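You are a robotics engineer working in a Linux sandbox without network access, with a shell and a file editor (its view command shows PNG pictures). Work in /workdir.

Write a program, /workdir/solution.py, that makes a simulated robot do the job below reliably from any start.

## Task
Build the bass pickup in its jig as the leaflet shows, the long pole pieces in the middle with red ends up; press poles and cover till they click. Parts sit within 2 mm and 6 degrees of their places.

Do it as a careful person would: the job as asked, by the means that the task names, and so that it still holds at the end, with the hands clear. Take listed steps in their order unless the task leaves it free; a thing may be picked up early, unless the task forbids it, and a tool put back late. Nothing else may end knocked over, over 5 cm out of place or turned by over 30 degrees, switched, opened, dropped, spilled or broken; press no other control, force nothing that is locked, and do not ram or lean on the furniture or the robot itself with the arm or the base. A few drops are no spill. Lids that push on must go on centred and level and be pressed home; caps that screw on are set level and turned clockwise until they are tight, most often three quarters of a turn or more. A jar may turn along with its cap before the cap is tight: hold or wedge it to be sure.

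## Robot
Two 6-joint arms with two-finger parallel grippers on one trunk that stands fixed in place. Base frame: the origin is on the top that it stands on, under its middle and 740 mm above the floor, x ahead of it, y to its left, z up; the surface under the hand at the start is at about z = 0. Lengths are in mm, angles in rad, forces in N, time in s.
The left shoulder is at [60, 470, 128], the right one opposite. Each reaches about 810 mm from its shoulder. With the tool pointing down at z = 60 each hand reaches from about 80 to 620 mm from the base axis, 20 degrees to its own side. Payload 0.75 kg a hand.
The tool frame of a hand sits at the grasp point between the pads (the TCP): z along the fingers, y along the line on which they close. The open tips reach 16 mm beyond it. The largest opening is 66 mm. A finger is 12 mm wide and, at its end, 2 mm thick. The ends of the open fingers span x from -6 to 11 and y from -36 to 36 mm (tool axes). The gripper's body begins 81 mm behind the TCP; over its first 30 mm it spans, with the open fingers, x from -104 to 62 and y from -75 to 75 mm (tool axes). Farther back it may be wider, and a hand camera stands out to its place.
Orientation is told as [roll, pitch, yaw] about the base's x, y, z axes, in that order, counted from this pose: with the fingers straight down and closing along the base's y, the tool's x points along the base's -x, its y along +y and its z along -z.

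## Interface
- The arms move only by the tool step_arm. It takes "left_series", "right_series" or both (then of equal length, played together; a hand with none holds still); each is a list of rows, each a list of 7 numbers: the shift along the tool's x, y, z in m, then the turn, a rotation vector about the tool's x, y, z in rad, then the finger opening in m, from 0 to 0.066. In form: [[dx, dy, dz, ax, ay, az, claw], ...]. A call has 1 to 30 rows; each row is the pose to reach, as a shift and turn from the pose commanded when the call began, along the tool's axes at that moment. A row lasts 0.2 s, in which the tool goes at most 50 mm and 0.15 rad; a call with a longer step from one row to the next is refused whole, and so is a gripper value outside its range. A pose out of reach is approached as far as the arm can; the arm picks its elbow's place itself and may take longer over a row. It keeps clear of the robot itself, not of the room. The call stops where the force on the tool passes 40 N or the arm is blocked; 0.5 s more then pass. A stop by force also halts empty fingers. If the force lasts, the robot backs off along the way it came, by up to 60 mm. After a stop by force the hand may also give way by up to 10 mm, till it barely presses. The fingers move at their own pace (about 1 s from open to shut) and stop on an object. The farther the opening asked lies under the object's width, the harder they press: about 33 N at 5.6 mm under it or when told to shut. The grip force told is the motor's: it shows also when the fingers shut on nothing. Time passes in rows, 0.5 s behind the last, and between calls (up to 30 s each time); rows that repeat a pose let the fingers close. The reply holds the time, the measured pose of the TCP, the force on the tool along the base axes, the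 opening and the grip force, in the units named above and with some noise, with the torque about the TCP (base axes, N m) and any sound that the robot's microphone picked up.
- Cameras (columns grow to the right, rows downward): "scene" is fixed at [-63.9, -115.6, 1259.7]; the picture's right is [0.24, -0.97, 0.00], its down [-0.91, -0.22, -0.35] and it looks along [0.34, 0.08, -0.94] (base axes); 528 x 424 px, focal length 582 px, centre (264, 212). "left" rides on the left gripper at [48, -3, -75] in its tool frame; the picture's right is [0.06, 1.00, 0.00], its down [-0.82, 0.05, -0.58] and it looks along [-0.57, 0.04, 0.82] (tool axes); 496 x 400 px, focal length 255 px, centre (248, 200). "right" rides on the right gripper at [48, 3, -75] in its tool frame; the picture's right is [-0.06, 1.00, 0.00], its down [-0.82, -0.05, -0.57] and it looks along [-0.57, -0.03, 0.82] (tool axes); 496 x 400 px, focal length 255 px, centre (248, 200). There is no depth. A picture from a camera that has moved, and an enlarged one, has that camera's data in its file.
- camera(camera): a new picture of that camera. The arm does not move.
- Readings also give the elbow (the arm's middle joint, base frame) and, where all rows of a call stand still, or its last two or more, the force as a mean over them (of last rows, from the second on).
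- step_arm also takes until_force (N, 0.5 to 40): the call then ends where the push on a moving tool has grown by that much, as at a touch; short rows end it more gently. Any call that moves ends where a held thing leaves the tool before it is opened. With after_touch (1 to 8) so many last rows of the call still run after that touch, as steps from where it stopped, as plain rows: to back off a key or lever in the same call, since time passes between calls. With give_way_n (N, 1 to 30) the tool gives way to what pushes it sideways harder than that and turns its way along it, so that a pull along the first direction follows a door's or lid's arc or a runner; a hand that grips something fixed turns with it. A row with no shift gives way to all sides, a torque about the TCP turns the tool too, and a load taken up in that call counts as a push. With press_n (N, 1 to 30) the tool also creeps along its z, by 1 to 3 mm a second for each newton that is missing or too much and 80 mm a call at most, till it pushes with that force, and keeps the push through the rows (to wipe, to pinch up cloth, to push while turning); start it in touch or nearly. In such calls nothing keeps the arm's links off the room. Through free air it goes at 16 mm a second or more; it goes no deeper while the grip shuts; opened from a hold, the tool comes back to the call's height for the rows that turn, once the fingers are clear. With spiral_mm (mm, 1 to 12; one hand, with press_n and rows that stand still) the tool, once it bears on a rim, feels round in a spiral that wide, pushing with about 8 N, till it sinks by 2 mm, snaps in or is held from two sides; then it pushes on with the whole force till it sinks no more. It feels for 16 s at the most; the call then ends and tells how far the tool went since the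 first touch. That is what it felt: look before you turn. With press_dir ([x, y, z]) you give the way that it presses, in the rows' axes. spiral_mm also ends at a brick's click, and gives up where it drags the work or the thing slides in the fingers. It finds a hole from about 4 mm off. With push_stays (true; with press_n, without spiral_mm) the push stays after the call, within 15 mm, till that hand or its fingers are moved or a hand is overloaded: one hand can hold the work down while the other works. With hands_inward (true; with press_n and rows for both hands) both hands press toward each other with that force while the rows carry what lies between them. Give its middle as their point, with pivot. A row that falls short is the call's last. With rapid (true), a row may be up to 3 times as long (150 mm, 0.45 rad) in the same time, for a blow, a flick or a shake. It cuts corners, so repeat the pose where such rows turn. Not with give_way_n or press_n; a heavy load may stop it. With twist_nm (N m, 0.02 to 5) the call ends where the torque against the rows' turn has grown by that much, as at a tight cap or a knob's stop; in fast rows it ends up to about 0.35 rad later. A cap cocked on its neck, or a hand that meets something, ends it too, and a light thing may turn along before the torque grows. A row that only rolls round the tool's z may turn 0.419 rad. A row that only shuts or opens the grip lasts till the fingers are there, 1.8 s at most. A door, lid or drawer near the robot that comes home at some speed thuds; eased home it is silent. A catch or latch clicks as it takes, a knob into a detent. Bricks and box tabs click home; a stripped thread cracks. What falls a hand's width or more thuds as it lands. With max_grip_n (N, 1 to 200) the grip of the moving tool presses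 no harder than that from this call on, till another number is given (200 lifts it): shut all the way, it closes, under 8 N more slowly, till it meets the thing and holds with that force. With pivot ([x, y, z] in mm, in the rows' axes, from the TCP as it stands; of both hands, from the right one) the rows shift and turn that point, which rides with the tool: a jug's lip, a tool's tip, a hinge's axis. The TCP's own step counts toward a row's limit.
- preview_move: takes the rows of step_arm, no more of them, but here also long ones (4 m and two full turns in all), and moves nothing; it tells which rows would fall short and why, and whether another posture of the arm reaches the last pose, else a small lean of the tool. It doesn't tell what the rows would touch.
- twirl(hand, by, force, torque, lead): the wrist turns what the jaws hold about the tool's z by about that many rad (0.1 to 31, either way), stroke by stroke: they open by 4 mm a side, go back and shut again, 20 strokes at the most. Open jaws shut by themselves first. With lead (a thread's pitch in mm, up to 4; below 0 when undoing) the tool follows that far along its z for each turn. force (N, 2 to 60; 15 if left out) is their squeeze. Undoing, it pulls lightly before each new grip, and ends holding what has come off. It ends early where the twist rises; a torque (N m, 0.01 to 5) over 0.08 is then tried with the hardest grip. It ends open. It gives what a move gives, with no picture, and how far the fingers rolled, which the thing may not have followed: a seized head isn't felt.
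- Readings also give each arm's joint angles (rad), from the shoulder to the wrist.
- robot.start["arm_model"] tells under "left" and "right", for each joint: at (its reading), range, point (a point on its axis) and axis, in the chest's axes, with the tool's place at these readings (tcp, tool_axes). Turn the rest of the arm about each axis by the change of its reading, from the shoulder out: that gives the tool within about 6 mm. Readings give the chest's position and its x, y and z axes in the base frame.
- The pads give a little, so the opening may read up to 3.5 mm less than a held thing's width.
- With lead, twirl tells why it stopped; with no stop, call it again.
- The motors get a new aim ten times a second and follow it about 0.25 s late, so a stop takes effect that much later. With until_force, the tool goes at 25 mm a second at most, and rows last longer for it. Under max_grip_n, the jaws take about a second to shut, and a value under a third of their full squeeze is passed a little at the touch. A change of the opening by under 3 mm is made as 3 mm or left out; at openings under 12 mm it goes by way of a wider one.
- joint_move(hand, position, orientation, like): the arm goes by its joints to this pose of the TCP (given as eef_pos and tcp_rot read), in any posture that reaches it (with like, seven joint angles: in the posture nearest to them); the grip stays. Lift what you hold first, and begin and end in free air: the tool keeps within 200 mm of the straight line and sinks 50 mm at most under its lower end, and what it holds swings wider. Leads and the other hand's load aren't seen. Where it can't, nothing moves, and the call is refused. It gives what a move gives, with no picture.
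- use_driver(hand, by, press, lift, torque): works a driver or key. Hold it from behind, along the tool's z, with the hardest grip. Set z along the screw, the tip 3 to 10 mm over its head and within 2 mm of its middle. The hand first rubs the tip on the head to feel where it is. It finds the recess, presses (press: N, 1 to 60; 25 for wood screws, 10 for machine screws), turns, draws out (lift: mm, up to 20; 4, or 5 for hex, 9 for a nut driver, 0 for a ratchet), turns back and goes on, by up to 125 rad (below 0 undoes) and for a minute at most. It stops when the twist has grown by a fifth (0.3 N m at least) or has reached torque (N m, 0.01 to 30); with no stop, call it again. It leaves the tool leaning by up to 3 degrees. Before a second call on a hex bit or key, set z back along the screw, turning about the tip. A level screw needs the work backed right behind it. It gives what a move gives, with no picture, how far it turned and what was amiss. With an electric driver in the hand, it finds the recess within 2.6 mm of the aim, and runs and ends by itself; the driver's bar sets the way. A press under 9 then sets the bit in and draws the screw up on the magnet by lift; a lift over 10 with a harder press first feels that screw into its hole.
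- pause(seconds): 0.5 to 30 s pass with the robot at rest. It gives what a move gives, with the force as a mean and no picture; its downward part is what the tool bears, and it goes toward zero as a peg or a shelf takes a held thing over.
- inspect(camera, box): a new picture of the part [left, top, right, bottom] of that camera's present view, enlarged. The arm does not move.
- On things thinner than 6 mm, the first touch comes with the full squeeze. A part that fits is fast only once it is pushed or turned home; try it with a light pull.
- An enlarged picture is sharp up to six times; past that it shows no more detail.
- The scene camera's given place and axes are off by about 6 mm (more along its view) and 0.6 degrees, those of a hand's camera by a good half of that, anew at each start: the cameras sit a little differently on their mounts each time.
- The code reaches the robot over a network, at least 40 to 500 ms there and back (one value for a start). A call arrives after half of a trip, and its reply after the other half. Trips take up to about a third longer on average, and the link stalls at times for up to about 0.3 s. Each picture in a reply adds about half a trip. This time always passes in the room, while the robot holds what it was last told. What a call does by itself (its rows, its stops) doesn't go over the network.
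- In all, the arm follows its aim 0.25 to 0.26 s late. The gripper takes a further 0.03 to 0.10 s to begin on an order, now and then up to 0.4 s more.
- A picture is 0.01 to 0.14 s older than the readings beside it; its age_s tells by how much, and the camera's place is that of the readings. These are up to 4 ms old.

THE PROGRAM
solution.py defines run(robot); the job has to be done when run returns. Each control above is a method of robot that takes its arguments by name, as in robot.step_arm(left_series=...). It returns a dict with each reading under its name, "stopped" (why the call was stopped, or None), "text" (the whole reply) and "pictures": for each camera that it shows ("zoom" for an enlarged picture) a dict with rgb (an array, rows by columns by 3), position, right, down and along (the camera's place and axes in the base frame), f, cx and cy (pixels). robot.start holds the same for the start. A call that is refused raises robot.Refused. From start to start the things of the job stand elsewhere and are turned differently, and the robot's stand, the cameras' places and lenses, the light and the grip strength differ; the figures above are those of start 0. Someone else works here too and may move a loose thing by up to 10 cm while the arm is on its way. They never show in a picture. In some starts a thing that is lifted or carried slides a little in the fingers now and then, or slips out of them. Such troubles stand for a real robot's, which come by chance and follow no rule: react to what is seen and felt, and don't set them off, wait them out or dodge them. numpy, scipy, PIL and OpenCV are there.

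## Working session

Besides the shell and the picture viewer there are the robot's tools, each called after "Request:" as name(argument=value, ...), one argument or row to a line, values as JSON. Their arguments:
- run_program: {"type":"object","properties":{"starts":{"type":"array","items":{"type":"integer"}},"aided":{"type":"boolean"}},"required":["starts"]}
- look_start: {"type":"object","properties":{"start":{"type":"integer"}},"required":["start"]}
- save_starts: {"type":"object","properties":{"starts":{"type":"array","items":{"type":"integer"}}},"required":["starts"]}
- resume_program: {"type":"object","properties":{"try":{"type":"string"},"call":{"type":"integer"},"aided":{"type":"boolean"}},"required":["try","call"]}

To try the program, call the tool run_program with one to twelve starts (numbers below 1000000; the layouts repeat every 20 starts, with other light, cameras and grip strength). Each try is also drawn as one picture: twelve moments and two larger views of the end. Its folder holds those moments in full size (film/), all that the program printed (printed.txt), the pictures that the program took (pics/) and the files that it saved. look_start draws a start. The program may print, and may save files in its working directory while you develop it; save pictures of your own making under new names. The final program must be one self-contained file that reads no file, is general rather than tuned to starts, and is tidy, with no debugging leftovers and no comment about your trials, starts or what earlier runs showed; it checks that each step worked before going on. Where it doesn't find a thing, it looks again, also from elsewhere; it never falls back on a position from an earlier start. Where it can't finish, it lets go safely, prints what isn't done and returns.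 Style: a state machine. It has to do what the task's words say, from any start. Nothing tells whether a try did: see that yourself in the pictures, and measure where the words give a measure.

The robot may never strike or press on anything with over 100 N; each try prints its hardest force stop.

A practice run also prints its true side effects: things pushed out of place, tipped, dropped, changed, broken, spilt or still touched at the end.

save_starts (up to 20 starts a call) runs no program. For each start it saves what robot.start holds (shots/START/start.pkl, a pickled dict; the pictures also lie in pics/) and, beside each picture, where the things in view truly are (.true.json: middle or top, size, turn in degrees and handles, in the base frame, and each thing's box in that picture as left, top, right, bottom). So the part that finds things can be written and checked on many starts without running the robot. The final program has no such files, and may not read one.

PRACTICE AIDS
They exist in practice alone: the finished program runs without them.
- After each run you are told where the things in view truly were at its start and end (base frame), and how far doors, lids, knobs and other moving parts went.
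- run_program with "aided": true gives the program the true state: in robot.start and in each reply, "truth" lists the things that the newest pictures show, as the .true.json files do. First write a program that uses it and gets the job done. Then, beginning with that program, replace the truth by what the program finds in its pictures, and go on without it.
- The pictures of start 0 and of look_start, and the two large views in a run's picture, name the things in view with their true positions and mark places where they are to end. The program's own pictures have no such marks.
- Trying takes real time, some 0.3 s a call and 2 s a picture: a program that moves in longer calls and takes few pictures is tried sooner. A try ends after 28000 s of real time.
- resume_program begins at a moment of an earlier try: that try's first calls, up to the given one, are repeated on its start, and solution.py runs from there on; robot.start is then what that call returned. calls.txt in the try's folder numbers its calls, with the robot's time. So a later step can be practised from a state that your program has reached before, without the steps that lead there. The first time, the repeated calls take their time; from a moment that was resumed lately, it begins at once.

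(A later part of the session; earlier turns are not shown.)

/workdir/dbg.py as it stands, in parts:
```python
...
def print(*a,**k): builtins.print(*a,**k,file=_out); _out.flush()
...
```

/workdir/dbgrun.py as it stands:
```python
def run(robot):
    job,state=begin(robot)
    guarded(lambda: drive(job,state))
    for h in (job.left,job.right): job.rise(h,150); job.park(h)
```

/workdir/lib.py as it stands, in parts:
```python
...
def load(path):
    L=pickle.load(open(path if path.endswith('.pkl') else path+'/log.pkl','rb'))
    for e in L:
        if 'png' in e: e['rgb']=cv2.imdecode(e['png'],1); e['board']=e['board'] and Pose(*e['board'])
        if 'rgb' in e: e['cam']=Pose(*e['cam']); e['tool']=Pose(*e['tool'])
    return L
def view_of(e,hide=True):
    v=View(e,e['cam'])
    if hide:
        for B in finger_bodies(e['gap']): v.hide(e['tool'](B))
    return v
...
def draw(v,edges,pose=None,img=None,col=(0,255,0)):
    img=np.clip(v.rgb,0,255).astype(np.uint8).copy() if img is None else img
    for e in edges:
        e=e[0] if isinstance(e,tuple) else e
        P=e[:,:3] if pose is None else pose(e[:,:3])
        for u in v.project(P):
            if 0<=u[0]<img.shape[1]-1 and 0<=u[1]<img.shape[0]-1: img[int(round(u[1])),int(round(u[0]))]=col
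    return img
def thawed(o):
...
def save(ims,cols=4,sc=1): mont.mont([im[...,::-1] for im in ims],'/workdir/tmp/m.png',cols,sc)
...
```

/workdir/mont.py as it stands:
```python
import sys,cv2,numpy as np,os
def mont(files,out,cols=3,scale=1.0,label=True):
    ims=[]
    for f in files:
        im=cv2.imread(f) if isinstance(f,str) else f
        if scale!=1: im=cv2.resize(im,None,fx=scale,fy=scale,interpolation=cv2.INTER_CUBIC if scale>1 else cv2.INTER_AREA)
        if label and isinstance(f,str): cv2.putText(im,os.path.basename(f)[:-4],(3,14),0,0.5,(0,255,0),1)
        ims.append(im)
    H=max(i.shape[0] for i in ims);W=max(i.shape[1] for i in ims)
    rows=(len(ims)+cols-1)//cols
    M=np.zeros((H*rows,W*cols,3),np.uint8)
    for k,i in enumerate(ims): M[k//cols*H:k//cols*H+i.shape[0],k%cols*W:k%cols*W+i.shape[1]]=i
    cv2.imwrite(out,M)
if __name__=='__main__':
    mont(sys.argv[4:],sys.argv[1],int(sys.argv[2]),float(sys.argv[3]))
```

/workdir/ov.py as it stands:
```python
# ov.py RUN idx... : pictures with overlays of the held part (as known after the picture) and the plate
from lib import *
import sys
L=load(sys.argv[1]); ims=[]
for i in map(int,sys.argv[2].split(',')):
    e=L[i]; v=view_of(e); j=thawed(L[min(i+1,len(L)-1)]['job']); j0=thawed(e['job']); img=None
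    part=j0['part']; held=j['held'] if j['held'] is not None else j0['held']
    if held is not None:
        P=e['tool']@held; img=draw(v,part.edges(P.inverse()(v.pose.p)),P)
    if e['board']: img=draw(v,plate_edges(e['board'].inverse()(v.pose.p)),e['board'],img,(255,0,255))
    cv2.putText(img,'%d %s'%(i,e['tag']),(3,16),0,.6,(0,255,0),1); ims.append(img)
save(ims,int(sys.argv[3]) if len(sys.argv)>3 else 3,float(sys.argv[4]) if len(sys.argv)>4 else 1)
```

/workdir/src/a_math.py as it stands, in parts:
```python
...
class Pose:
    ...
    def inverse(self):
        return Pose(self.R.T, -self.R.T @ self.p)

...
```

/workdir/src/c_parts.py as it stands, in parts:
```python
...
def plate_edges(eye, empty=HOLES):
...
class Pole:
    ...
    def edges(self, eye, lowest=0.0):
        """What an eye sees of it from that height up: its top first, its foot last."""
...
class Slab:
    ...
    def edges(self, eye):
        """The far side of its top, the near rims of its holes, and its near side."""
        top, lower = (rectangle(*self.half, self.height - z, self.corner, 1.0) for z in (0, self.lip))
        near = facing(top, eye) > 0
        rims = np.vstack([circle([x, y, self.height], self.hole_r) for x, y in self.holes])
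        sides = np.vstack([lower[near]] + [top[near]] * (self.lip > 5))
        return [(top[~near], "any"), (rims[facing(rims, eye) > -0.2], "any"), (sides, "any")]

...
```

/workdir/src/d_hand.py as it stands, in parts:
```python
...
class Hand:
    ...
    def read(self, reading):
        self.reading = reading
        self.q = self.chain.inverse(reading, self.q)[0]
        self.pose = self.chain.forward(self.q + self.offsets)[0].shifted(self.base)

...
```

```bash
cd /workdir && cat mv.py; python3 mv.py runs/029_start5 864 900 | cut -c1-200; python3 ov.py runs/029_start5 118,119,120,121,123,133 3 1
```

```text
import pickle,sys,numpy as np
np.set_printoptions(precision=1,suppress=True,linewidth=190)
M=pickle.load(open(sys.argv[1]+'/moves.pkl','rb')); a,b=float(sys.argv[2]),float(sys.argv[3])
for m in M:
    if a<=m['t']<=b:
        R,p=m['pose']; print('%s %s t%.1f n%d'%(m['tag'][:6],m['side'][0],m['t'],m['n']),'cmd',m['cmd'],'rd-cmd',m['read']-m['cmd'],'tip',p+R@[2.6,0,16],'q-c',(m['q']-m['c'])*1000,'f',m['f'].round(0),'g%.1f'%m['gap'])
carry l t864.6 n1 cmd [357.5  19.9  86. ] rd-cmd [1.5 0.7 4.2] tip [360.6  27.4  73.6] q-c [  0.3  -2.9 -10.9 -13.   13.9   4.4] f [ 1. -2.  6.] g8.0
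insert l t867.2 n1 cmd [358.3  20.4  83.6] rd-cmd [0.3 1.2 2.2] tip [358.8  29.4  70.6] q-c [ 0.1 -5.3  0.5 -6.6  4.4 -2.3] f [-4.  5.  1.] g8.0
insert l t868.3 n1 cmd [358.9  20.3  81.1] rd-cmd [0.  1.1 4. ] tip [359.1  29.1  69.9] q-c [-0.4 -7.6 -1.4 -3.9  8.2 -2.5] f [ 2. -2.  5.] g8.0
insert l t869.5 n1 cmd [359.1  20.4  78.6] rd-cmd [0.1 0.7 3.3] tip [359.4  28.9  66.6] q-c [ 0.5 -4.8 -4.2 -5.8  9.5 -0.7] f [-1. -1.  5.] g8.0
insert l t870.6 n1 cmd [358.8  20.9  76.1] rd-cmd [0.4 0.2 4.5] tip [359.4  28.9  65.3] q-c [ 0.2 -5.1 -7.4 -5.  11.3  0.2] f [ 1. -1.  5.] g8.0
insert l t871.8 n1 cmd [358.2  21.6  73.6] rd-cmd [0.4 0.6 3.5] tip [358.8  30.   61.8] q-c [-0.8 -3.6 -6.9 -3.5 12.7 -3.7] f [ 1. -2.  5.] g8.0
insert l t872.9 n1 cmd [357.8  21.6  71.8] rd-cmd [0.2 1.8 2. ] tip [358.2  31.2  58.5] q-c [-1.1 -4.7 -0.2 -5.1  8.2 -1.2] f [ 2. -3.  4.] g8.0
insert l t875.5 n1 cmd [356.9  22.   69.3] rd-cmd [0.9 1.7 2.4] tip [358.3  31.6  56.6] q-c [-1.9 -4.  -2.7 -5.8  9.8  0.6] f [ 2. -0.  4.] g8.0
insert l t876.7 n1 cmd [356.   21.7  66.8] rd-cmd [1.8 1.6 4.6] tip [358.4  31.1  56.3] q-c [-3.3 -5.7 -7.2 -6.  13.6 -1.4] f [ 2. -2.  5.] g8.0
insert l t877.9 n1 cmd [354.9  21.8  64.3] rd-cmd [2.2 2.  5. ] tip [357.7  31.7  54.1] q-c [-4.  -5.8 -9.  -7.6 17.1 -0.9] f [ 2. -1.  5.] g8.0
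insert l t879.1 n1 cmd [354.   21.7  61.8] rd-cmd [2.1 1.5 4. ] tip [356.8  31.   50.6] q-c [-2.7 -4.8 -6.9 -8.8 11.9  0.6] f [ 2. -2.  6.] g8.0
insert l t880.3 n1 cmd [353.2  22.3  59.3] rd-cmd [2.4 1.4 4.2] tip [356.3  31.5  48.2] q-c [-3.1 -4.4 -8.3 -8.9 12.9  0.5] f [ 3. -2.  5.] g8.0
insert l t881.5 n1 cmd [352.7  22.6  57.8] rd-cmd [2.4 1.9 3.6] tip [355.9  32.3  46.1] q-c [ -3.2  -4.2  -7.  -11.   12.6   3.4] f [ 2. -2.  6.] g8.0
insert l t882.7 n1 cmd [352.3  22.4  56.3] rd-cmd [2.5 1.8 4.4] tip [355.6  32.   45.4] q-c [ -3.3  -5.3  -7.8 -10.4  13.7   3.2] f [ 4. -1.  8.] g8.0
insert l t883.9 n1 cmd [352.2  22.4  54.8] rd-cmd [2.6 2.2 5.4] tip [355.6  32.4  44.9] q-c [ -3.8  -6.9  -8.8 -11.5  17.2   3.9] f [2. 0. 9.] g8.0
insert l t885.0 n1 cmd [352.   22.2  53.3] rd-cmd [3.  2.3 6.7] tip [355.8  32.3  44.7] q-c [ -4.8  -8.8 -10.  -10.9  19.6   3.1] f [ 3.  1. 11.] g8.0
insert l t886.2 n1 cmd [351.8  22.   51.8] rd-cmd [3.4 2.3 8.1] tip [356.   32.1  44.6] q-c [ -5.2 -10.1 -12.9 -12.4  23.1   4.3] f [ 1.  1. 12.] g8.0
insert l t887.4 n1 cmd [351.3  22.   50.3] rd-cmd [3.9 2.  7. ] tip [356.   31.8  41.9] q-c [ -5.4  -7.5 -13.3 -12.8  20.7   6. ] f [ 4. -2. 11.] g8.0
insert l t889.6 n2 cmd [351.3  22.   50.3] rd-cmd [2.  1.4 4.3] tip [354.2  31.2  39.2] q-c [ -1.4  -6.1  -6.1 -12.8  11.5   8.4] f [1. 2. 4.] g19.2
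insert l t890.8 n1 cmd [355.8  19.7  69.1] rd-cmd [ -2.1   4.2 -14.7] tip [354.6  31.8  38.9] q-c [ 1.1 21.9  7.1 -9.8  5.   1. ] f [-0.  1. -4.] g19.2
insert l t891.9 n1 cmd [355.6  19.3  72.1] rd-cmd [ -1.8   5.  -16.8] tip [354.7  32.2  39.8] q-c [ -0.2  24.7   9.1 -10.    3.7   1.9] f [-2.  3. -7.] g19.2
insert l t893.1 n1 cmd [355.3  18.6  75.1] rd-cmd [ -1.    4.7 -16.8] tip [355.1  31.3  42.8] q-c [-1.2 26.8  5.4 -9.4  5.6 -0.2] f [-3.  6. -6.] g19.2
insert l t894.2 n1 cmd [354.7  18.6  78.1] rd-cmd [ -1.4   4.5 -19.4] tip [354.   31.1  43.2] q-c [-0.5 31.1  6.9 -8.6  2.5  0. ] f [-0.  0. -7.] g19.2
insert l t895.5 n1 cmd [354.8  18.8  81.1] rd-cmd [ -1.9   4.6 -21.1] tip [353.6  31.4  44.6] q-c [ 0.1 33.6  8.  -8.7  2.4 -0. ] f [-0.  2. -7.] g19.2
insert l t896.6 n1 cmd [355.2  18.7  84.1] rd-cmd [ -2.6   4.4 -22.5] tip [353.2  31.1  46.2] q-c [ 1.7 35.4  9.3 -9.3  1.2  1.3] f [ 0.  1. -8.] g19.2
insert l t898.2 n3 cmd [355.8  18.9 122. ] rd-cmd [ -2.6   3.  -23.9] tip [353.2  30.   83.2] q-c [ 2.9 36.1 12.5 -6.9 -0.3 -2.2] f [-0.  0. -8.] g19.2
```

View /workdir/tmp/m.png

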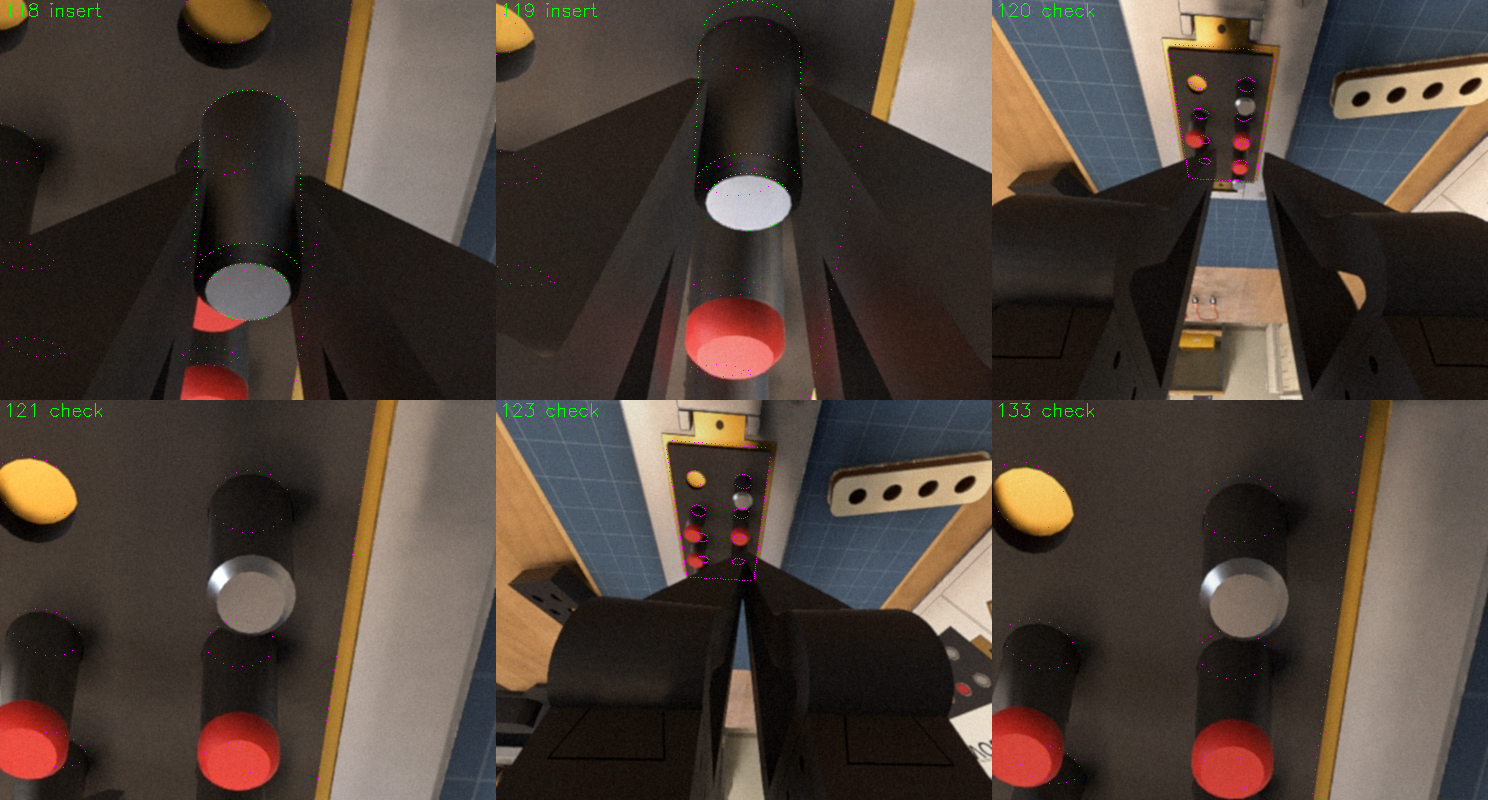

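```bash
cd /workdir && cat > t11.py <<'E'
import re,glob,sys,numpy as np
np.set_printoptions(precision=2,suppress=True,linewidth=190)
rows=[]
for d in sorted(glob.glob('runs/%s_start*'%sys.argv[1])):
    T=open(d+'/dbg.txt').read()
    for p in T.split('PART ')[1:]:
        k=int(p.split()[0])
        if 'pole' not in p.split('\n')[0]: continue
        for n,m in enumerate(re.finditer(r' aim \[(.*?)\] (\S+) askew (\S+) (.*?)IN (\S+) \[(.*?)\] \[(.*?)\].*\n(  .*\n)*?(  top .*| MISS)',p)):
            tr=[tuple(map(float,x.split('/'))) for x in m[4].split()]
            print(d.split('start')[1].rjust(2),k,n,'aim',np.array(m[1].split(),float),'IN',m[5],np.array(m[6].split(),float),'F',np.array(m[7].split(),float).round(0),'n',len(tr),m[9].strip()[:48].replace('array',''))
E
python3 t11.py 029
```

```text
 0 0 0 aim [-0.72 -0.17] IN 3.2 [0.27 0.32] F [  9. -11.   1.] n 8 top (([ 0.18, -0.57,  1.31]), 0.3)
 0 1 0 aim [-0.73  0.1 ] IN 3.1 [-0.25  0.3 ] F [  7. -10.   2.] n 7 top (([-0.57, -0.02,  1.36]), 0.7)
 0 2 0 aim [0.39 0.89] IN 3.8 [-0.3  -0.38] F [  6. -10.   2.] n 10 top (([-0.31, -0.08,  0.84]), 1.6)
 0 3 0 aim [ 0.32 -0.76] IN 2.2 [-0.18  0.52] F [ 4. -5. 14.] n 16 top (([-0.64,  2.09,  3.32]), 9.7)
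 1 0 0 aim [-0.04 -0.28] IN 3.0 [-0.34 -0.16] F [ 6. -8. -0.] n 7 top (([-0.52, -0.48,  1.97]), 0.6)
 1 1 0 aim [-0.39  0.31] IN 3.3 [-0.07 -0.01] F [  6. -11.   2.] n 7 top (([-0.57, -0.53,  1.49]), 0.8)
 1 2 0 aim [-0.15  0.33] IN 3.0 [-0.02 -0.24] F [ 4. -6.  1.] n 8 top (([-0.13, -0.47,  0.53]), 0.8)
 1 3 0 aim [0.3  0.43] IN 3.6 [ 0.39 -0.19] F [ 4. -2.  5.] n 6 top (([ 0.17, -0.76,  0.97]), 0.3)
 1 4 0 aim [-0.23  0.29] IN 3.4 [ 0.15 -0.01] F [ 12. -17.   3.] n 12 top (([-0.23,  0.6 ,  1.63]), 3.3)
 1 5 0 aim [-0.13  0.44] IN 3.0 [0.73 0.29] F [ 10. -15.   5.] n 14 top (([0.02, 0.16, 2.1 ]), 1.7)
 1 6 0 aim [ 0.66 -0.12] IN 3.5 [ 0.47 -0.44] F [ 4. -2.  5.] n 6 top (([-0.08, -0.94,  1.55]), 3.1)
 1 7 0 aim [0.36 0.04] IN 3.5 [ 1.32 -0.69] F [ 3. -5. 10.] n 6 top (([ 1.16, -1.24,  1.72]), 4.5)
14 0 0 aim [-1.35  0.53] IN 3.4 [-0.82 -0.38] F [ 11. -17.   3.] n 12 top (([-1.31,  3.25,  1.6 ]), 7.4)
14 1 0 aim [-0.7  -0.17] IN 3.3 [-0.36 -0.89] F [  9. -18.   4.] n 12 top (([-0.07,  0.57,  0.97]), 2.6)
14 2 0 aim [-0.2   1.34] IN 3.4 [-0.74 -0.99] F [ 12. -16.   1.] n 7 top (([-0.19, -0.02,  0.71]), 1.4)
14 3 0 aim [-0.42  1.08] IN 3.3 [-0.35 -1.62] F [ 10. -13.   3.] n 11 top (([-0.01, -0.04,  1.21]), 1.7)
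14 4 0 aim [0.96 0.91] IN 3.0 [-0.21 -0.62] F [ 13. -21.   2.] n 13 top (([0.43, 0.58, 1.19]), 1.3)
14 5 0 aim [0.73 0.87] IN 3.8 [ 0.13 -0.85] F [  9. -17.  10.] n 33 top (([ 0.62, -0.55, -0.16]), 3.0)
14 6 0 aim [0.47 1.19] IN -0.2 [ 1.16 -1.94] F [ 12. -14.  13.] n 8 MISS
14 6 1 aim [ 0.22 -0.49] IN 3.1 [ 0.55 -1.73] F [ 8. -9. 12.] n 9 top (([ 1.06, -1.18,  0.99]), 0.4)
14 7 0 aim [-0.44  0.39] IN 3.6 [-0.63 -0.13] F [ 3. -3.  8.] n 5 top (([-0.19,  0.35,  0.33]), 1.0)
 2 0 0 aim [-0.39  0.03] IN 3.0 [ 0.35 -0.37] F [  8. -13.   2.] n 11 top (([0.28, 0.07, 0.89]), 0.4)
 2 1 0 aim [0.52 0.24] IN 2.9 [-0.82 -0.85] F [  4. -10.  -2.] n 7 top None
 2 2 0 aim [0.01 0.75] IN 0.8 [ 0.24 -0.61] F [ 11. -13.  13.] n 18 MISS
 2 2 1 aim [0.53 0.7 ] IN 3.0 [-0.55 -1.27] F [ 3. -4.  5.] n 6 top (([-0.04, -0.23,  0.92]), 0.6)
 2 3 0 aim [0.28 0.04] IN 3.2 [-0.22 -1.02] F [ 3. -6.  6.] n 5 top (([-0.34, -0.48,  0.77]), 1.1)
 2 4 0 aim [-0.09  0.41] IN 2.9 [ 0.09 -0.43] F [ 11. -17.   4.] n 18 top None
 2 5 0 aim [-0.35 -0.26] IN 3.2 [-0.04 -0.35] F [ 10. -16.   5.] n 13 top None
 2 6 0 aim [ 0.19 -0.41] IN 4.0 [ 0.24 -1.35] F [ 6. -6. 11.] n 8 top (([0.25, 0.08, 0.11]), 0.5)
 2 7 0 aim [-0.49 -0.3 ] IN 3.0 [-0.04 -0.24] F [ 2. -2.  8.] n 5 top (([-0.1 ,  0.67,  1.27]), 1.5)
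 4 0 0 aim [0.73 0.44] IN 3.3 [-0.8 -1.1] F [  8. -13.   2.] n 10 top (([-0.72,  0.39,  0.54]), 1.9)
 4 1 0 aim [0.85 0.94] IN 2.9 [-0.7  -1.48] F [  8. -16.   1.] n 8 top (([-0.72, -0.23,  0.63]), 1.3)
 4 2 0 aim [0.   0.03] IN 4.0 [-0.72  0.13] F [  8. -12.   6.] n 11 top (([-0.11,  2.45,  0.22]), 8.3)
 4 3 0 aim [0.1  0.79] IN 2.9 [-0.33 -1.29] F [ 5. -9.  5.] n 8 top (([-0.43, -0.2 ,  1.11]), 2.0)
 4 4 0 aim [-0.29  0.51] IN 3.1 [ 0.09 -0.37] F [ 13. -17.   5.] n 21 top (([0.07, 1.12, 1.08]), 2.7)
 4 5 0 aim [-0.88 -0.37] IN 3.0 [ 0.05 -0.32] F [  8. -14.  11.] n 31 top (([0.27, 1.19, 1.14]), 3.2)
 4 6 0 aim [-0.23  0.49] IN 2.9 [ 0.29 -1.79] F [ 6. -7.  8.] n 7 top (([ 0.36, -0.61,  0.91]), 0.8)
 4 7 0 aim [-1.24 -0.06] IN 2.5 [ 0.29 -1.09] F [  7. -13.  13.] n 13 top (([0.36, 0.59, 1.63]), 0.7)
 5 0 0 aim [ 0.01 -0.36] IN 3.0 [ 0.25 -0.32] F [  8. -10.   2.] n 7 top (([-0.29,  0.12,  2.08]), 1.3)
 5 1 0 aim [-0.27  0.48] IN 3.5 [ 0.72 -0.66] F [ 4. -5.  4.] n 10 top (([ 0.17, -0.63,  0.99]), 0.7)
 5 2 0 aim [ 0.04 -0.09] IN 3.4 [0.3  0.18] F [ 2. -0.  6.] n 4 top (([ 0.28, -0.04,  0.95]), 0.8)
 5 3 0 aim [ 0.34 -0.27] IN 3.6 [-0.04 -0.17] F [ 2. -1.  5.] n 4 top (([-0.09, -0.1 ,  0.87]), 1.1)
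 5 4 0 aim [-0.91 -0.28] IN 0.3 [0.58 0.31] F [ 8. -8. 14.] n 19 MISS
 5 4 1 aim [-0.08  0.08] IN 3.0 [0.26 0.02] F [  6. -11.   2.] n 12 top (([0.  , 0.31, 1.62]), 0.2)
 5 5 0 aim [0.15 1.01] IN -0.2 [0.2 0.1] F [  8. -14.  13.] n 21 MISS
 5 5 1 aim [-0.33 -0.28] IN 3.0 [ 0.69 -0.  ] F [ 10. -14.   4.] n 9 top (([0.29, 1.71, 2.81]), 1.8)
 5 6 0 aim [ 0.43 -0.23] IN 3.5 [ 0.69 -0.19] F [ 4. -2. 11.] n 6 top (([0.6 , 0.64, 0.67]), 1.4)
 6 0 0 aim [-0.62 -0.11] IN 3.1 [-0.25 -0.74] F [ 10. -15.   0.] n 14 top (([-0.49, -0.  ,  1.47]), 0.7)
 6 1 0 aim [-0.1   0.63] IN 2.9 [-0.32 -1.1 ] F [  8. -15.   1.] n 9 top (([-0.72, -0.45,  1.32]), 1.5)
 6 2 0 aim [0.48 0.76] IN 3.7 [-0.23 -1.37] F [  9. -13.   2.] n 9 top (([-0.3 , -0.57,  0.74]), 1.3)
 6 3 0 aim [0.65 0.44] IN 3.5 [-0.06 -1.03] F [  6. -11.   3.] n 9 top (([-0.38, -0.21,  1.24]), 1.6)
 6 4 0 aim [-1.07  0.02] IN 3.1 [0.07 0.1 ] F [  9. -15.   2.] n 9 top (([-0.29,  0.62,  1.59]), 1.7)
 6 5 0 aim [-0.29  0.02] IN 3.0 [-0.15 -0.43] F [  8. -15.   8.] n 27 top (([-0.55,  1.26,  2.03]), 1.6)
 6 6 0 aim [0.37 0.25] IN 3.0 [-0.07 -0.03] F [ 3. -4.  6.] n 4 top (([-0.39,  1.14,  1.83]), 0.7)
 6 7 0 aim [-0.05 -0.32] IN 3.0 [ 0.47 -1.23] F [ 6. -8. 13.] n 10 top (([ 0.12, -0.34,  2.05]), 1.5)
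 7 0 0 aim [0.85 0.59] IN 0.7 [ 0.16 -0.81] F [ 11. -12.  14.] n 20 MISS
 7 0 1 aim [0.2  0.92] IN 4.0 [ 0.46 -0.84] F [ 10. -15.   5.] n 11 top (([ 0.97, -0.27,  0.33]), 1.5)
 7 1 0 aim [0.73 0.56] IN 3.5 [-0.31 -0.99] F [ 10. -15.   3.] n 9 top (([ 0.31, -0.86,  0.5 ]), 0.9)
 7 2 0 aim [0.92 0.47] IN 3.0 [-0.46 -0.25] F [  6. -12.   2.] n 8 top (([ 0.66, -0.83,  1.08]), 0.2)
 7 3 0 aim [0.53 0.13] IN 2.9 [-0.59 -0.55] F [ 0. -1.  3.] n 7 top (([ 0.01, -0.58,  1.02]), 1.1)
 7 4 0 aim [-0.23 -0.12] IN 3.7 [-0.17  0.09] F [  6. -13.  12.] n 30 top (([0.09, 1.14, 1.07]), 1.3)
 7 5 0 aim [-0.29  0.61] IN 0.4 [0.58 0.04] F [  8. -10.  13.] n 21 MISS
 7 5 1 aim [-1.06 -0.29] IN 2.9 [0.03 0.14] F [  9. -15.   3.] n 10 top (([0.79, 0.75, 1.68]), 1.5)
 7 6 0 aim [-0.51 -0.59] IN -0.4 [-0.01 -1.09] F [ 10. -15.  13.] n 7 MISS
 7 6 1 aim [-1.03  0.47] IN 1.7 [-0.15  1.51] F [-8. 14. 10.] n 24 MISS
 7 6 2 aim [0.28 0.15] IN -1.0 [ 0.03 -0.26] F [ 10. -13.  14.] n 21 MISS
 7 6 3 aim [ 0.3  -1.05] IN 0.5 [0.04 0.31] F [ 11. -14.  14.] n 10 MISS
 7 6 4 aim [-0.02  0.1 ] IN -0.6 [-0.3  -0.18] F [  6. -10.  14.] n 21 MISS
 7 6 5 aim [0.01 0.45] IN 2.8 [ 0.06 -0.43] F [  9. -14.  14.] n 29 top (([-0.81,  0.72,  1.65]), 2.9)
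 7 7 0 aim [-0.15  0.01] IN 3.6 [-0.81 -0.6 ] F [ 4. -5.  8.] n 4 top (([0.31, 0.18, 1.27]), 3.6)
 8 0 0 aim [0.01 0.48] IN 3.2 [-0.65 -0.67] F [  8. -16.   0.] n 8 top (([-0.17,  0.24,  0.76]), 1.6)
 8 1 0 aim [0.92 0.59] IN 3.0 [-0.67 -1.17] F [ 3. -8.  3.] n 9 top (([-0.15,  0.26,  1.01]), 1.6)
 8 2 0 aim [1.26 0.58] IN 3.5 [-0.7  -1.35] F [  4. -11.   3.] n 8 top (([-0.09, -0.41,  0.62]), 1.9)
 8 3 0 aim [0.37 0.11] IN 2.9 [-0.42 -1.09] F [ 3. -8.  5.] n 7 top (([-0.04, -0.07,  1.13]), 1.1)
 8 4 0 aim [0.34 0.43] IN 3.3 [ 0.09 -0.5 ] F [  9. -18.   1.] n 8 top (([0.73, 0.78, 1.17]), 1.0)
 8 5 0 aim [ 0.12 -0.05] IN 3.4 [ 0.24 -0.51] F [  5. -13.   8.] n 26 top (([0.21, 1.74, 1.13]), 0.3)
 8 6 0 aim [ 0.01 -0.39] IN 3.3 [-0.29 -1.08] F [ 3. -6.  4.] n 7 top (([0.25, 0.62, 0.44]), 0.6)
 8 7 0 aim [-0.07 -0.25] IN 3.3 [-0.24 -0.79] F [ 3. -5. 10.] n 7 top (([0.56, 0.24, 1.24]), 0.4)
 9 0 0 aim [-0.2   0.48] IN 3.3 [0.12 0.07] F [  8. -12.   2.] n 12 top (([0.2 , 0.22, 0.68]), 1.1)
 9 1 0 aim [-0.67  0.48] IN 4.0 [-1.08 -0.37] F [  7. -10.   2.] n 11 top (([-0.73,  0.27,  0.82]), 1.0)
 9 2 0 aim [-0.47 -0.07] IN 3.1 [-0.73 -0.23] F [ 0. -3.  3.] n 5 top (([-0.34, -0.42,  1.33]), 0.9)
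 9 3 0 aim [-0.55  0.4 ] IN 4.0 [-0.5  -0.13] F [-3.  4.  5.] n 3 top (([-0.01, -0.49,  0.56]), 0.4)
 9 4 0 aim [0.45 0.26] IN 1.3 [1.4  0.64] F [-4.  8. 12.] n 25 MISS
```

```bash
cd /workdir && awk '/PART 5/,/PART 6/' runs/029_start6/dbg.txt | cut -c1-330; python3 - <<'E'
import re,subprocess
T=open('/workdir/runs/029_start6/dbg.txt').read().split('PART 5')[1]
t=int(re.search(r'hover.* t(\d+)',T)[1])
print(subprocess.run(['python3','mv.py','runs/029_start6',str(t-6),str(t+58)],capture_output=True,text=True).stdout[:9000])
E
```

```text
PART 5 short pole #82 t452
 hold left cost 8.4 lean 0.50 [ 0.   0.  13.5] at [ 35.26 214.83  12.04] tilt 0.0
 grasp [-0.16  0.1   0.  ] -0.2 #85 t466
  slid [-0.67  0.13  0.6 ] -0.5 #86 t482
 hover [-0.25  0.26  0.  ] 19.2 askew 0.028 #88 t489
 aim [-0.29  0.02] 2.8 askew 0.021 -1.5/0 -0.5/-1 -0.8/0 -1.1/-0 -0.3/1 0.2/2 0.3/1 1.7/0 1.6/1 1.9/2 2.4/1 2.7/5 2.6/4 2.6/4 2.7/4 2.7/6 2.7/6 2.8/6 2.8/5 2.7/6 2.7/6 2.7/6 2.7/7 2.7/7 2.9/7 2.9/7 3.0/8 IN 3.0 [-0.15 -0.43] [  8.5 -15.2   7.8]  #90 t490
  top (array([-0.55,  1.26,  2.03]), 1.6)
 placed [0.07 0.38 2.1 ] tilt 0.4 #93 t528
-1.5/1(-0.5,0.0) -1.5/8(-0.5,0.1) -1.3/11(-0.1,0.1) -1.2/12(-0.2,-0.1) -0.5/10(-0.6,0.2) CLICK [-0.58  0.15] [-4.3  6.2  9.9] #94 t533
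 placed [-0.07  0.91  1.22] tilt 0.6 #96 t551
PART 6 short pole #96 t551
carry l t485.6 n9 cmd [345.  -78.9 134.8] rd-cmd [-1.3  4.1 -1.8] tip [342.7 -84.1 119.6] q-c [ -0.4 -12.9  26.2  -4.   -3.4   1.3] f [-12.  19.  -5.] g7.9
carry l t486.5 n1 cmd [344.2 -80.3 123.8] rd-cmd [0.9 2.4 4. ] tip [344.4 -87.2 114.4] q-c [-0.9 -5.7 -5.2 -9.6 14.1  9. ] f [ 2. -3.  5.] g7.9
carry l t487.4 n1 cmd [341.7 -79.2 112.8] rd-cmd [ 1.2  2.4 -1.1] tip [342.2 -86.2  98.2] q-c [ -0.8   2.3  -4.7 -11.8  12.7  11.9] f [ 5. -7.  5.] g7.9
carry l t488.3 n1 cmd [338.7 -77.2 101.7] rd-cmd [ 0.9  2.  -8.2] tip [339.  -84.8  80. ] q-c [ -0.4  17.  -10.2 -11.5  15.6  12.2] f [  7. -12.   4.] g7.9
carry l t489.2 n1 cmd [336.8 -75.3  97.2] rd-cmd [ -0.    2.9 -18.4] tip [336.2 -82.1  65.2] q-c [-1.4 31.7 -5.9 -6.6 14.1  1.7] f [ 11. -17.   1.] g7.9
insert l t490.9 n1 cmd [336.3 -74.7  94.6] rd-cmd [ -0.6   2.9 -22.4] tip [333.8 -81.   58.4] q-c [  0.3  39.8  -9.5 -11.2  17.1   9.1] f [ 13. -19.  -1.] g7.9
insert l t492.5 n1 cmd [335.7 -74.2  92.1] rd-cmd [ -0.1   2.8 -21.5] tip [333.6 -80.7  56.7] q-c [  0.5  38.9 -10.6 -13.6  16.2  12.9] f [ 13. -19.  -0.] g7.9
insert l t493.4 n1 cmd [335.1 -73.4  89.6] rd-cmd [ -0.3   3.5 -22.3] tip [332.7 -79.2  53.4] q-c [  0.2  39.5  -9.6 -14.7  17.8  14.9] f [ 12. -20.  -0.] g7.9
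insert l t494.3 n1 cmd [334.6 -73.3  87.1] rd-cmd [  0.1   3.9 -21. ] tip [332.7 -78.7  52.2] q-c [ -0.6  36.   -7.1 -14.9  16.1  14.6] f [ 12. -19.  -0.] g7.9
insert l t495.2 n1 cmd [334.  -73.3  84.6] rd-cmd [  0.3   3.1 -19.5] tip [332.3 -79.6  51.2] q-c [ -0.6  36.6 -12.7 -14.4  19.3  13.9] f [ 12. -18.  -1.] g7.9
insert l t496.1 n1 cmd [333.5 -72.8  82.1] rd-cmd [ -0.1   3.4 -19.9] tip [331.4 -78.8  48.3] q-c [  0.1  35.2  -8.8 -15.2  16.1  16.2] f [ 11. -17.  -1.] g7.9
insert l t497.0 n1 cmd [333.4 -72.6  80.6] rd-cmd [ -0.4   3.7 -19.7] tip [331.  -78.3  47. ] q-c [  0.3  33.5  -6.3 -15.2  15.3  16.3] f [ 12. -18.   0.] g7.9
insert l t498.0 n1 cmd [333.4 -72.6  79.1] rd-cmd [ -0.7   3.9 -19.2] tip [330.7 -78.1  46. ] q-c [  0.4  32.1  -5.5 -14.5  16.5  16.1] f [ 11. -17.  -1.] g7.9
insert l t498.9 n1 cmd [333.7 -72.8  77.6] rd-cmd [ -0.8   3.6 -17.4] tip [331.  -78.7  46.3] q-c [  0.9  28.8  -4.7 -14.8  15.1  15.7] f [ 11. -17.   0.] g7.9
insert l t499.8 n1 cmd [333.8 -72.6  76.1] rd-cmd [ -0.9   3.1 -15.6] tip [331.  -79.   46.6] q-c [  1.6  27.   -7.  -15.4  16.5  15.8] f [  9. -14.  -0.] g7.9
insert l t500.7 n1 cmd [333.9 -72.2  74.6] rd-cmd [ -1.1   2.8 -14.9] tip [330.9 -78.9  45.8] q-c [  2.1  27.2  -9.8 -16.3  18.8  17.5] f [ 10. -16.   1.] g7.9
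insert l t501.6 n1 cmd [334.  -71.8  73.1] rd-cmd [ -1.2   2.6 -13.9] tip [331.  -78.7  45.4] q-c [  2.2  23.8  -5.8 -14.4  14.1  15.6] f [ 10. -16.   2.] g7.9
insert l t502.5 n1 cmd [334.2 -71.6  71.6] rd-cmd [ -1.3   2.5 -12.5] tip [331.1 -78.6  45.3] q-c [  3.   22.8  -9.1 -17.6  18.   17.4] f [  8. -12.   1.] g7.9
insert l t503.4 n1 cmd [334.2 -71.4  70.1] rd-cmd [ -1.5   2.7 -12.4] tip [330.9 -78.2  43.9] q-c [  3.1  21.5  -7.2 -17.6  17.3  17.5] f [  9. -14.   0.] g7.9
insert l t504.4 n1 cmd [334.4 -71.5  68.6] rd-cmd [ -1.6   2.7 -10.8] tip [331.  -78.3  44. ] q-c [  2.6  19.3  -8.  -15.6  19.5  16.5] f [  6. -11.   1.] g7.9
insert l t505.4 n1 cmd [334.5 -71.5  67.1] rd-cmd [-1.8  2.3 -9.7] tip [330.9 -78.8  43.6] q-c [  2.9  17.3  -7.3 -14.1  17.9  13.7] f [  7. -12.   2.] g7.9
insert l t506.3 n1 cmd [334.6 -71.1  65.6] rd-cmd [-1.5  2.2 -8.7] tip [331.3 -78.5  43.1] q-c [ 1.  16.1 -7.3 -7.9 18.4  7.6] f [  6. -10.   1.] g7.9
insert l t507.2 n1 cmd [334.5 -71.   64.5] rd-cmd [-1.3  2.  -7.9] tip [331.5 -78.7  42.9] q-c [ 0.7 13.9 -4.9 -6.1 14.   8.1] f [  9. -14.   5.] g7.9
insert l t508.1 n1 cmd [334.3 -70.7  63.7] rd-cmd [-0.9  1.6 -7. ] tip [331.7 -78.8  43. ] q-c [-0.1 15.  -9.8 -5.  17.8  7.7] f [  8. -11.   4.] g7.9
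insert l t509.0 n1 cmd [333.9 -70.3  62.7] rd-cmd [-0.5  1.2 -6.1] tip [331.7 -78.8  42.9] q-c [ 0.3 13.9 -9.9 -6.5 15.5 11.1] f [  9. -15.   4.] g7.9
insert l t509.9 n1 cmd [333.6 -69.9  61.9] rd-cmd [-0.3  0.9 -5.4] tip [331.7 -78.7  42.8] q-c [-0.3 12.3 -8.3 -3.7 12.   7.1] f [ 10. -16.   4.] g7.9
insert l t510.8 n1 cmd [333.2 -69.5  61.1] rd-cmd [ 0.   0.5 -4.6] tip [331.6 -78.7  42.8] q-c [ -0.5  12.8 -11.6  -3.5  14.    7.5] f [  9. -15.   6.] g7.9
insert l t511.7 n1 cmd [332.9 -69.   60.3] rd-cmd [ 0.3  0.  -3.8] tip [331.6 -78.8  42.8] q-c [ -0.3  12.1 -12.5  -4.1  12.6   8.5] f [  9. -15.   6.] g7.9
insert l t512.6 n1 cmd [332.6 -68.6  59.5] rd-cmd [ 0.4 -0.1 -3.1] tip [331.4 -78.5  42.8] q-c [  0.   10.8 -12.3  -5.5  11.5  11.8] f [ 10. -15.   6.] g7.9
insert l t513.5 n1 cmd [332.3 -68.3  58.7] rd-cmd [ 0.6 -0.2 -2.3] tip [331.3 -78.3  42.8] q-c [ -0.1  10.5 -14.3  -6.1  13.7  12.6] f [ 10. -15.   5.] g7.9
insert l t514.5 n1 cmd [332.2 -68.1  58. ] rd-cmd [ 0.6 -0.3 -1.6] tip [331.2 -78.2  42.8] q-c [ -0.6   9.  -13.6  -4.3  13.1  11.4] f [  9. -16.   6.] g7.9
insert l t515.4 n1 cmd [332.1 -68.   57.2] rd-cmd [ 0.6 -0.4 -0.8] tip [331.2 -78.2  42.8] q-c [ -0.5   7.3 -12.4  -3.6  11.5  11.2] f [  9. -15.   6.] g7.9
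insert l t516.3 n1 cmd [332.  -67.9  56.5] rd-cmd [ 0.7 -0.5 -0.1] tip [331.2 -78.2  42.8] q-c [ -0.5   7.  -14.6  -4.3  13.8  12.3] f [  8. -15.   6.] g7.9
insert l t517.2 n1 cmd [331.9 -67.7  55.7] rd-cmd [ 0.8 -0.8  0.7] tip [331.2 -78.4  42.8] q-c [ -0.4   5.7 -14.3  -3.8  12.6  12.3] f [  9. -13.   7.] g7.9
insert l t518.1 n1 cmd [331.8 -67.4  54.9] rd-cmd [ 0.9 -1.2  1.5] tip [331.2 -78.5  42.8] q-c [ -0.5   6.5 -18.4  -3.8  16.4  11.3] f [  8. -13.   7.] g7.9
insert l t519.0 n1 cmd [331.7 -67.1  54.1] rd-cmd [ 0.6 -1.4  2.1] tip [330.8 -78.4  42.6] q-c [  0.6   3.3 -13.6  -4.   10.2  10.3] f [  9. -15.   7.] g7.9
insert l t519.9 n1 cmd [331.8 -66.8  53.5] rd-cmd [ 0.5 -1.7  2.7] tip [330.9 -78.4  42.6] q-c [  1.4   2.9 -15.2  -5.9  11.1  14.5] f [  9. -14.   7.] g7.9
insert l t520.9 n1 cmd [331.9 -66.5  52.9] rd-cmd [ 0.4 -1.9  3.2] tip [330.9 -78.3  42.5] q-c [  1.1   2.3 -15.2  -3.2  11.   10.9] f [  8. -15.   8.] g7.9
insert l t522.5 n2 cmd [331.9 -66.5  52.9] rd-cmd [-0.6 -0.   0.6] tip [329.7 -76.4  39.9] q-c [ 1.1  1.7 -7.3 -4.3 11.3  3.5] f [ 2. -4.  3.] g19.1
insert l t523.5 n1 cmd [333.5 -70.2  69.8] rd-cmd [ -1.9   4.5 -16.2] tip [330.  -75.5  39.9] q-c [-0.8 22.6  4.  -5.6 12.  -0.5] f [-3.  6. -4.] g19.1
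insert l t524.4 n1 cmd [333.3 -70.7  72.8] rd-cmd [ -1.3   4.6 -17.3] tip [330.4 -75.9  41.8] q-c [-1.5 25.   2.7 -6.6 12.6 -0.9] f [-4.  5. -6.] g19.1
insert l t525.3 n1 cmd [332.8 -71.   75.8] rd-cmd [ -0.9   5.3 -19.9] tip [330.2 -75.5  42.2] q-c [-2.5 27.4  6.8 -5.7  8.7 -1.4] f [-2.  4. -6.] g19.1
insert l t526.2 n1 cmd [332.5 -71.6  78.8] rd-cmd [ -0.8   5.5 -20.6] tip [330.  -75.9  44.5] q-c [-2.7 28.1  7.6 -5.9  8.1 -1.8] f [-3.  4. -7.] g19.1
insert l t527.1 n1 cmd [332.3 -71.8  81.8] rd-cmd [ -1.3   5.2 -22.1] tip [329.3 -76.4  46. ] q-c [-1.9 30.9  7.  -5.5  8.6 -2. ] f [-2.  3. -6.] g19.1
insert l t528.4 n3 cmd [332.6 -71.7 120.6] rd-cmd [ -1.1   3.8 -25.5] tip [329.4 -77.7  81.4] q-c [-1.  36.5  7.1 -4.6  8.  -3.6] f [-0. -0. -7.] g19.1
press l t530.5 n1 cmd [345.8 -83.4 137.1] rd-cmd [-1.   1.6  0.4] tip [342.5 -91.  123.7] q-c [ 0.2  1.9 -8.  -2.6 17.9 -3.2] f [-14.  20.  -6.] g0.0
press l t531.4 n1 cmd [345.  -83.2 126.1] rd-cmd [ 0.7  2.  -5.2] tip [343.5 -90.3 107. ] q-c [ -0.7  13.1 -12.9  -9.8  20.2   3.4] f [  6. -11.   4.] g0.0
press l t532.3 n1 cmd [341.5 -82.  115.1] rd-cmd [  1.3   2.9 -15.9] tip [340.7 -88.3  85.3] q-c [ -1.8  27.3  -6.6 -11.   14.3   9.5] f [ 11. -18.   2.] g0.0
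press l t533.2 n1 cmd [338.5 -81.  110.6] rd-cmd [  1.4   3.4 -22.9] tip [337.8 -86.9  73.7] q-c [ -2.1  42.4 -14.5 -13.6  22.3  10.8] f [ 14. -22.   0.] g0.0
press l t534.4 n1 cmd [336.6 -80.5 108.1] rd-cmd [  1.5   3.1 -22. ] tip [336.2 -86.9  72.1] q-c [ -3.9  44.6 -21.1  -8.8  28.8   9.4] f [ 14. -21.   1.] g0.0
press l t535.3 n1 cmd [335.4 -79.6 105.6] rd-cmd [  1.3   3.1 -22.1] tip [334.8 -86.1  69.5] q-c [ -3.6  44.1 -19.6  -8.9  27.8   9.6] f [ 13. -20.   0.] g0.0
press l t536.2 n1 cmd [334.9 -79.1 103.1] rd-cmd [  0.7   3.7 -21.8] tip [333.7 -85.1  67.3] q-c [ -3.2  40.7 -14.5  -8.9  26.    9.5] f [ 13. -20.   0.] g0.0
press l t537.4 n1 cmd [334.8 -79.1 100.6] rd-cmd [  0.4   2.8 -20.2] tip [333.4 -86.   66.4] q-c [ -1.5  38.4 -14.5 -10.2  22.3  11.5] f [ 12. -20.  -0.] g0.0
press l t538.2 n1 cmd [334.8 -78.3  98.1] rd-cmd [ -0.5   3.1 -21.7] tip [332.5 -84.9  62.4] q-c [  0.2  37.6  -8.5 -12.   18.   13.7] f [ 13. -20.  -0.] g0.0
press l t539.2 n1 cmd [335.  -78.   95.6] rd-cmd [ -0.9   2.6 -20.5] tip [332.3 -85.2  61.1] q-c [  0.7  35.8  -8.1 -10.   15.8  12.5] f [ 11. -19.  -0.] g0.0
press l t540.1 n1 cmd [335.1 -77.3  93.1] rd-cmd [ -1.4   2.3 -20.2] tip [331.9 -84.8  58.9] q-c [  1.7  36.7 -10.9 -10.9  18.7  12.7] f [ 11. -19.  -1.] g0.0
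press l t541.0 n1 cmd [335.1 -76.7  90.6] rd-cmd [ -1.7   2.4 -20.2] tip [331.6 -84.1  56.4] q-c [  2.2  35.9  -9.3 -11.1  17.8  13.2] f [ 11. -19.   1.] g0.0
press l t541.9 n1 cmd [335.2 -76.3  88.3] rd-cmd [ -1.8   2.3 -19.1] tip [331.6 -83.8
```

```bash
cd /workdir && awk '/PART 6/,/PART 7/' runs/029_start7/dbg.txt | sed 's/askew \(0.[0-9]*\) .* IN/\1 IN/' | cut -c1-200; for s in 5 9; do awk '/PART 4/,/PART 6/' runs/029_start$s/dbg.txt | grep -B3 MISS | sed 's/askew \(0.[0-9]*\) .* IN/\1 IN/' | cut -c1-200; done
```

```text
PART 6 short pole #105 t523
 hold left cost 8.0 lean 0.48 [ 0.   0.  13.5] at [ 35.04 130.98  12.01] tilt 0.0
 grasp [ 0.53 -0.05  0.  ] -0.6 #108 t537
  slid [ 0.46  0.01 -0.54] 0.7 #109 t554
  held tally 4 [[20, 20], [16, 16], [12, 15], [8, 16], [9, 24]] #111 t560
 hover [-1.21 -2.22  0.  ] 27.2 askew 0.004 #111 t560
  slid [ 0.61 -0.07 -0.81] 0.4 #113 t566
 aim [-0.51 -0.59] 2.6 0.009 IN -0.4 [-0.01 -1.09] [ 10.2 -14.7  12.6]  #113 t566
 MISS #113 t566
  held tally 0 [[20, 20], [12, 16], [12, 16], [12, 13], [14, 24]] #114 t579
  held tally -4 [[15, 20], [5, 16], [3, 17], [19, 25], [8, 24]] #114 t579
  held tally 4 [[20, 20], [13, 16], [11, 15], [12, 13], [14, 24]] #114 t579
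  slid [-1.39  0.27  0.23] -3.0 #114 t579
 hover [ 2.35 -1.76  0.  ] 27.5 askew 0.012 #116 t585
 aim [-1.03  0.47] 0.6 0.011 IN 1.7 [-0.15  1.51] [-7.9 13.9 10.5]  #118 t587
 MISS #118 t587
  slid [-3.29 -0.12  0.38] -9.4 #119 t612
 hover [ 2.57 -1.38  0.  ] 28.0 askew 0.019 #121 t616
 aim [0.28 0.15] 1.8 0.004 IN -1.0 [ 0.03 -0.26] [ 10.  -13.1  14. ]  #123 t622
 MISS #123 t622
 hover [ 3.06 -0.56  0.  ] 26.6 askew 0.011 #126 t648
 aim [ 0.3  -1.05] 0.4 0.016 IN 0.5 [0.04 0.31] [ 11.1 -14.   14.2]  #128 t658
 MISS #128 t658
  slid [-1.91 -0.09 -0.34] -6.1 #129 t674
 hover [ 2.46 -0.28  0.  ] 29.0 askew 0.015 #131 t677
 aim [-0.02  0.1 ] 0.8 0.008 IN -0.6 [-0.3  -0.18] [ 5.8 -9.8 14. ]  #133 t683
 MISS #133 t683
 hover [3.73 0.27 0.  ] 28.0 askew 0.018 #136 t710
 aim [0.01 0.45] -1.4 0.009 IN 2.8 [ 0.06 -0.43] [  9.  -13.5  14.4]  #138 t716
  top (array([-0.81,  0.72,  1.65]), 2.9)
 placed [ 0.48 -0.31  1.74] tilt 0.3 #141 t752
-1.6/4(0.4,0.4) -1.5/6(0.3,0.5) -1.2/11(0.3,0.6) -1.1/12(0.1,0.3) -0.1/10(0.5,0.5) CLICK [0.51 0.46] [-2.7  6.8 10.3] #142 t757
 placed [ 0.29 -0.02  0.62] tilt 0.6 #144 t774
PART 7 short pole #144 t774
 fix left [ 0.76 -0.91  3.6 ] #76 t542
 hover [ 2.58 -1.87  0.  ] 26.7 askew 0.022 #77 t542
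 aim [-0.91 -0.28] 1.9 0.008 IN 0.3 [0.58 0.31] [ 7.7 -7.8 13.5]  #79 t549
 MISS #79 t549
--
 fix left [-0.29 -0.15  3.33] #97 t707
 hover [ 0.19 -1.07  0.  ] 28.3 askew 0.014 #98 t707
 aim [0.15 1.01] 2.8 0.009 IN -0.2 [0.2 0.1] [  8.2 -13.7  13.1]  #100 t712
 MISS #100 t712
 fix left [-2.86 -1.11  0.52] #73 t523
 hover [-0.69 -2.39  0.  ] 26.8 askew 0.029 #74 t523
 aim [0.45 0.26] 2.3 0.010 IN 1.3 [1.4  0.64] [-4.2  8.2 11.6]  #76 t533
 MISS #76 t533
```

```bash
cd /workdir && cat > ov2.py <<'E'
# ov2.py RUN:idx ... cols : overlays from several runs
from lib import *
import sys
ims=[]; cache={}
for a in sys.argv[2:]:
    run,idx=a.split(':'); L=cache.setdefault(run,None) or load('runs/'+run); cache[run]=L
    for i in map(int,idx.split(',')):
        e=L[i]; v=view_of(e); j=thawed(L[min(i+1,len(L)-1)]['job']); j0=thawed(e['job']); img=None
        part=j0['part']; held=j['held'] if j['held'] is not None else j0['held']
        if held is not None:
            P=e['tool']@held; img=draw(v,part.edges(P.inverse()(v.pose.p)),P)
        if e['board']: img=draw(v,plate_edges(e['board'].inverse()(v.pose.p)),e['board'],img,(255,0,255))
        if img is None: img=v.rgb.astype(np.uint8).copy()
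        cv2.putText(img,'%s %d %s'%(run[-6:],i,e['tag']),(3,16),0,.6,(0,255,0),1); ims.append(img)
save(ims,int(sys.argv[1]),1)
E
python3 ov2.py 4 029_start7:111,112,121,122 029_start5:77,78,98,99 029_start9:74,75 029_start7:131,132
```

```text
(no output)
```

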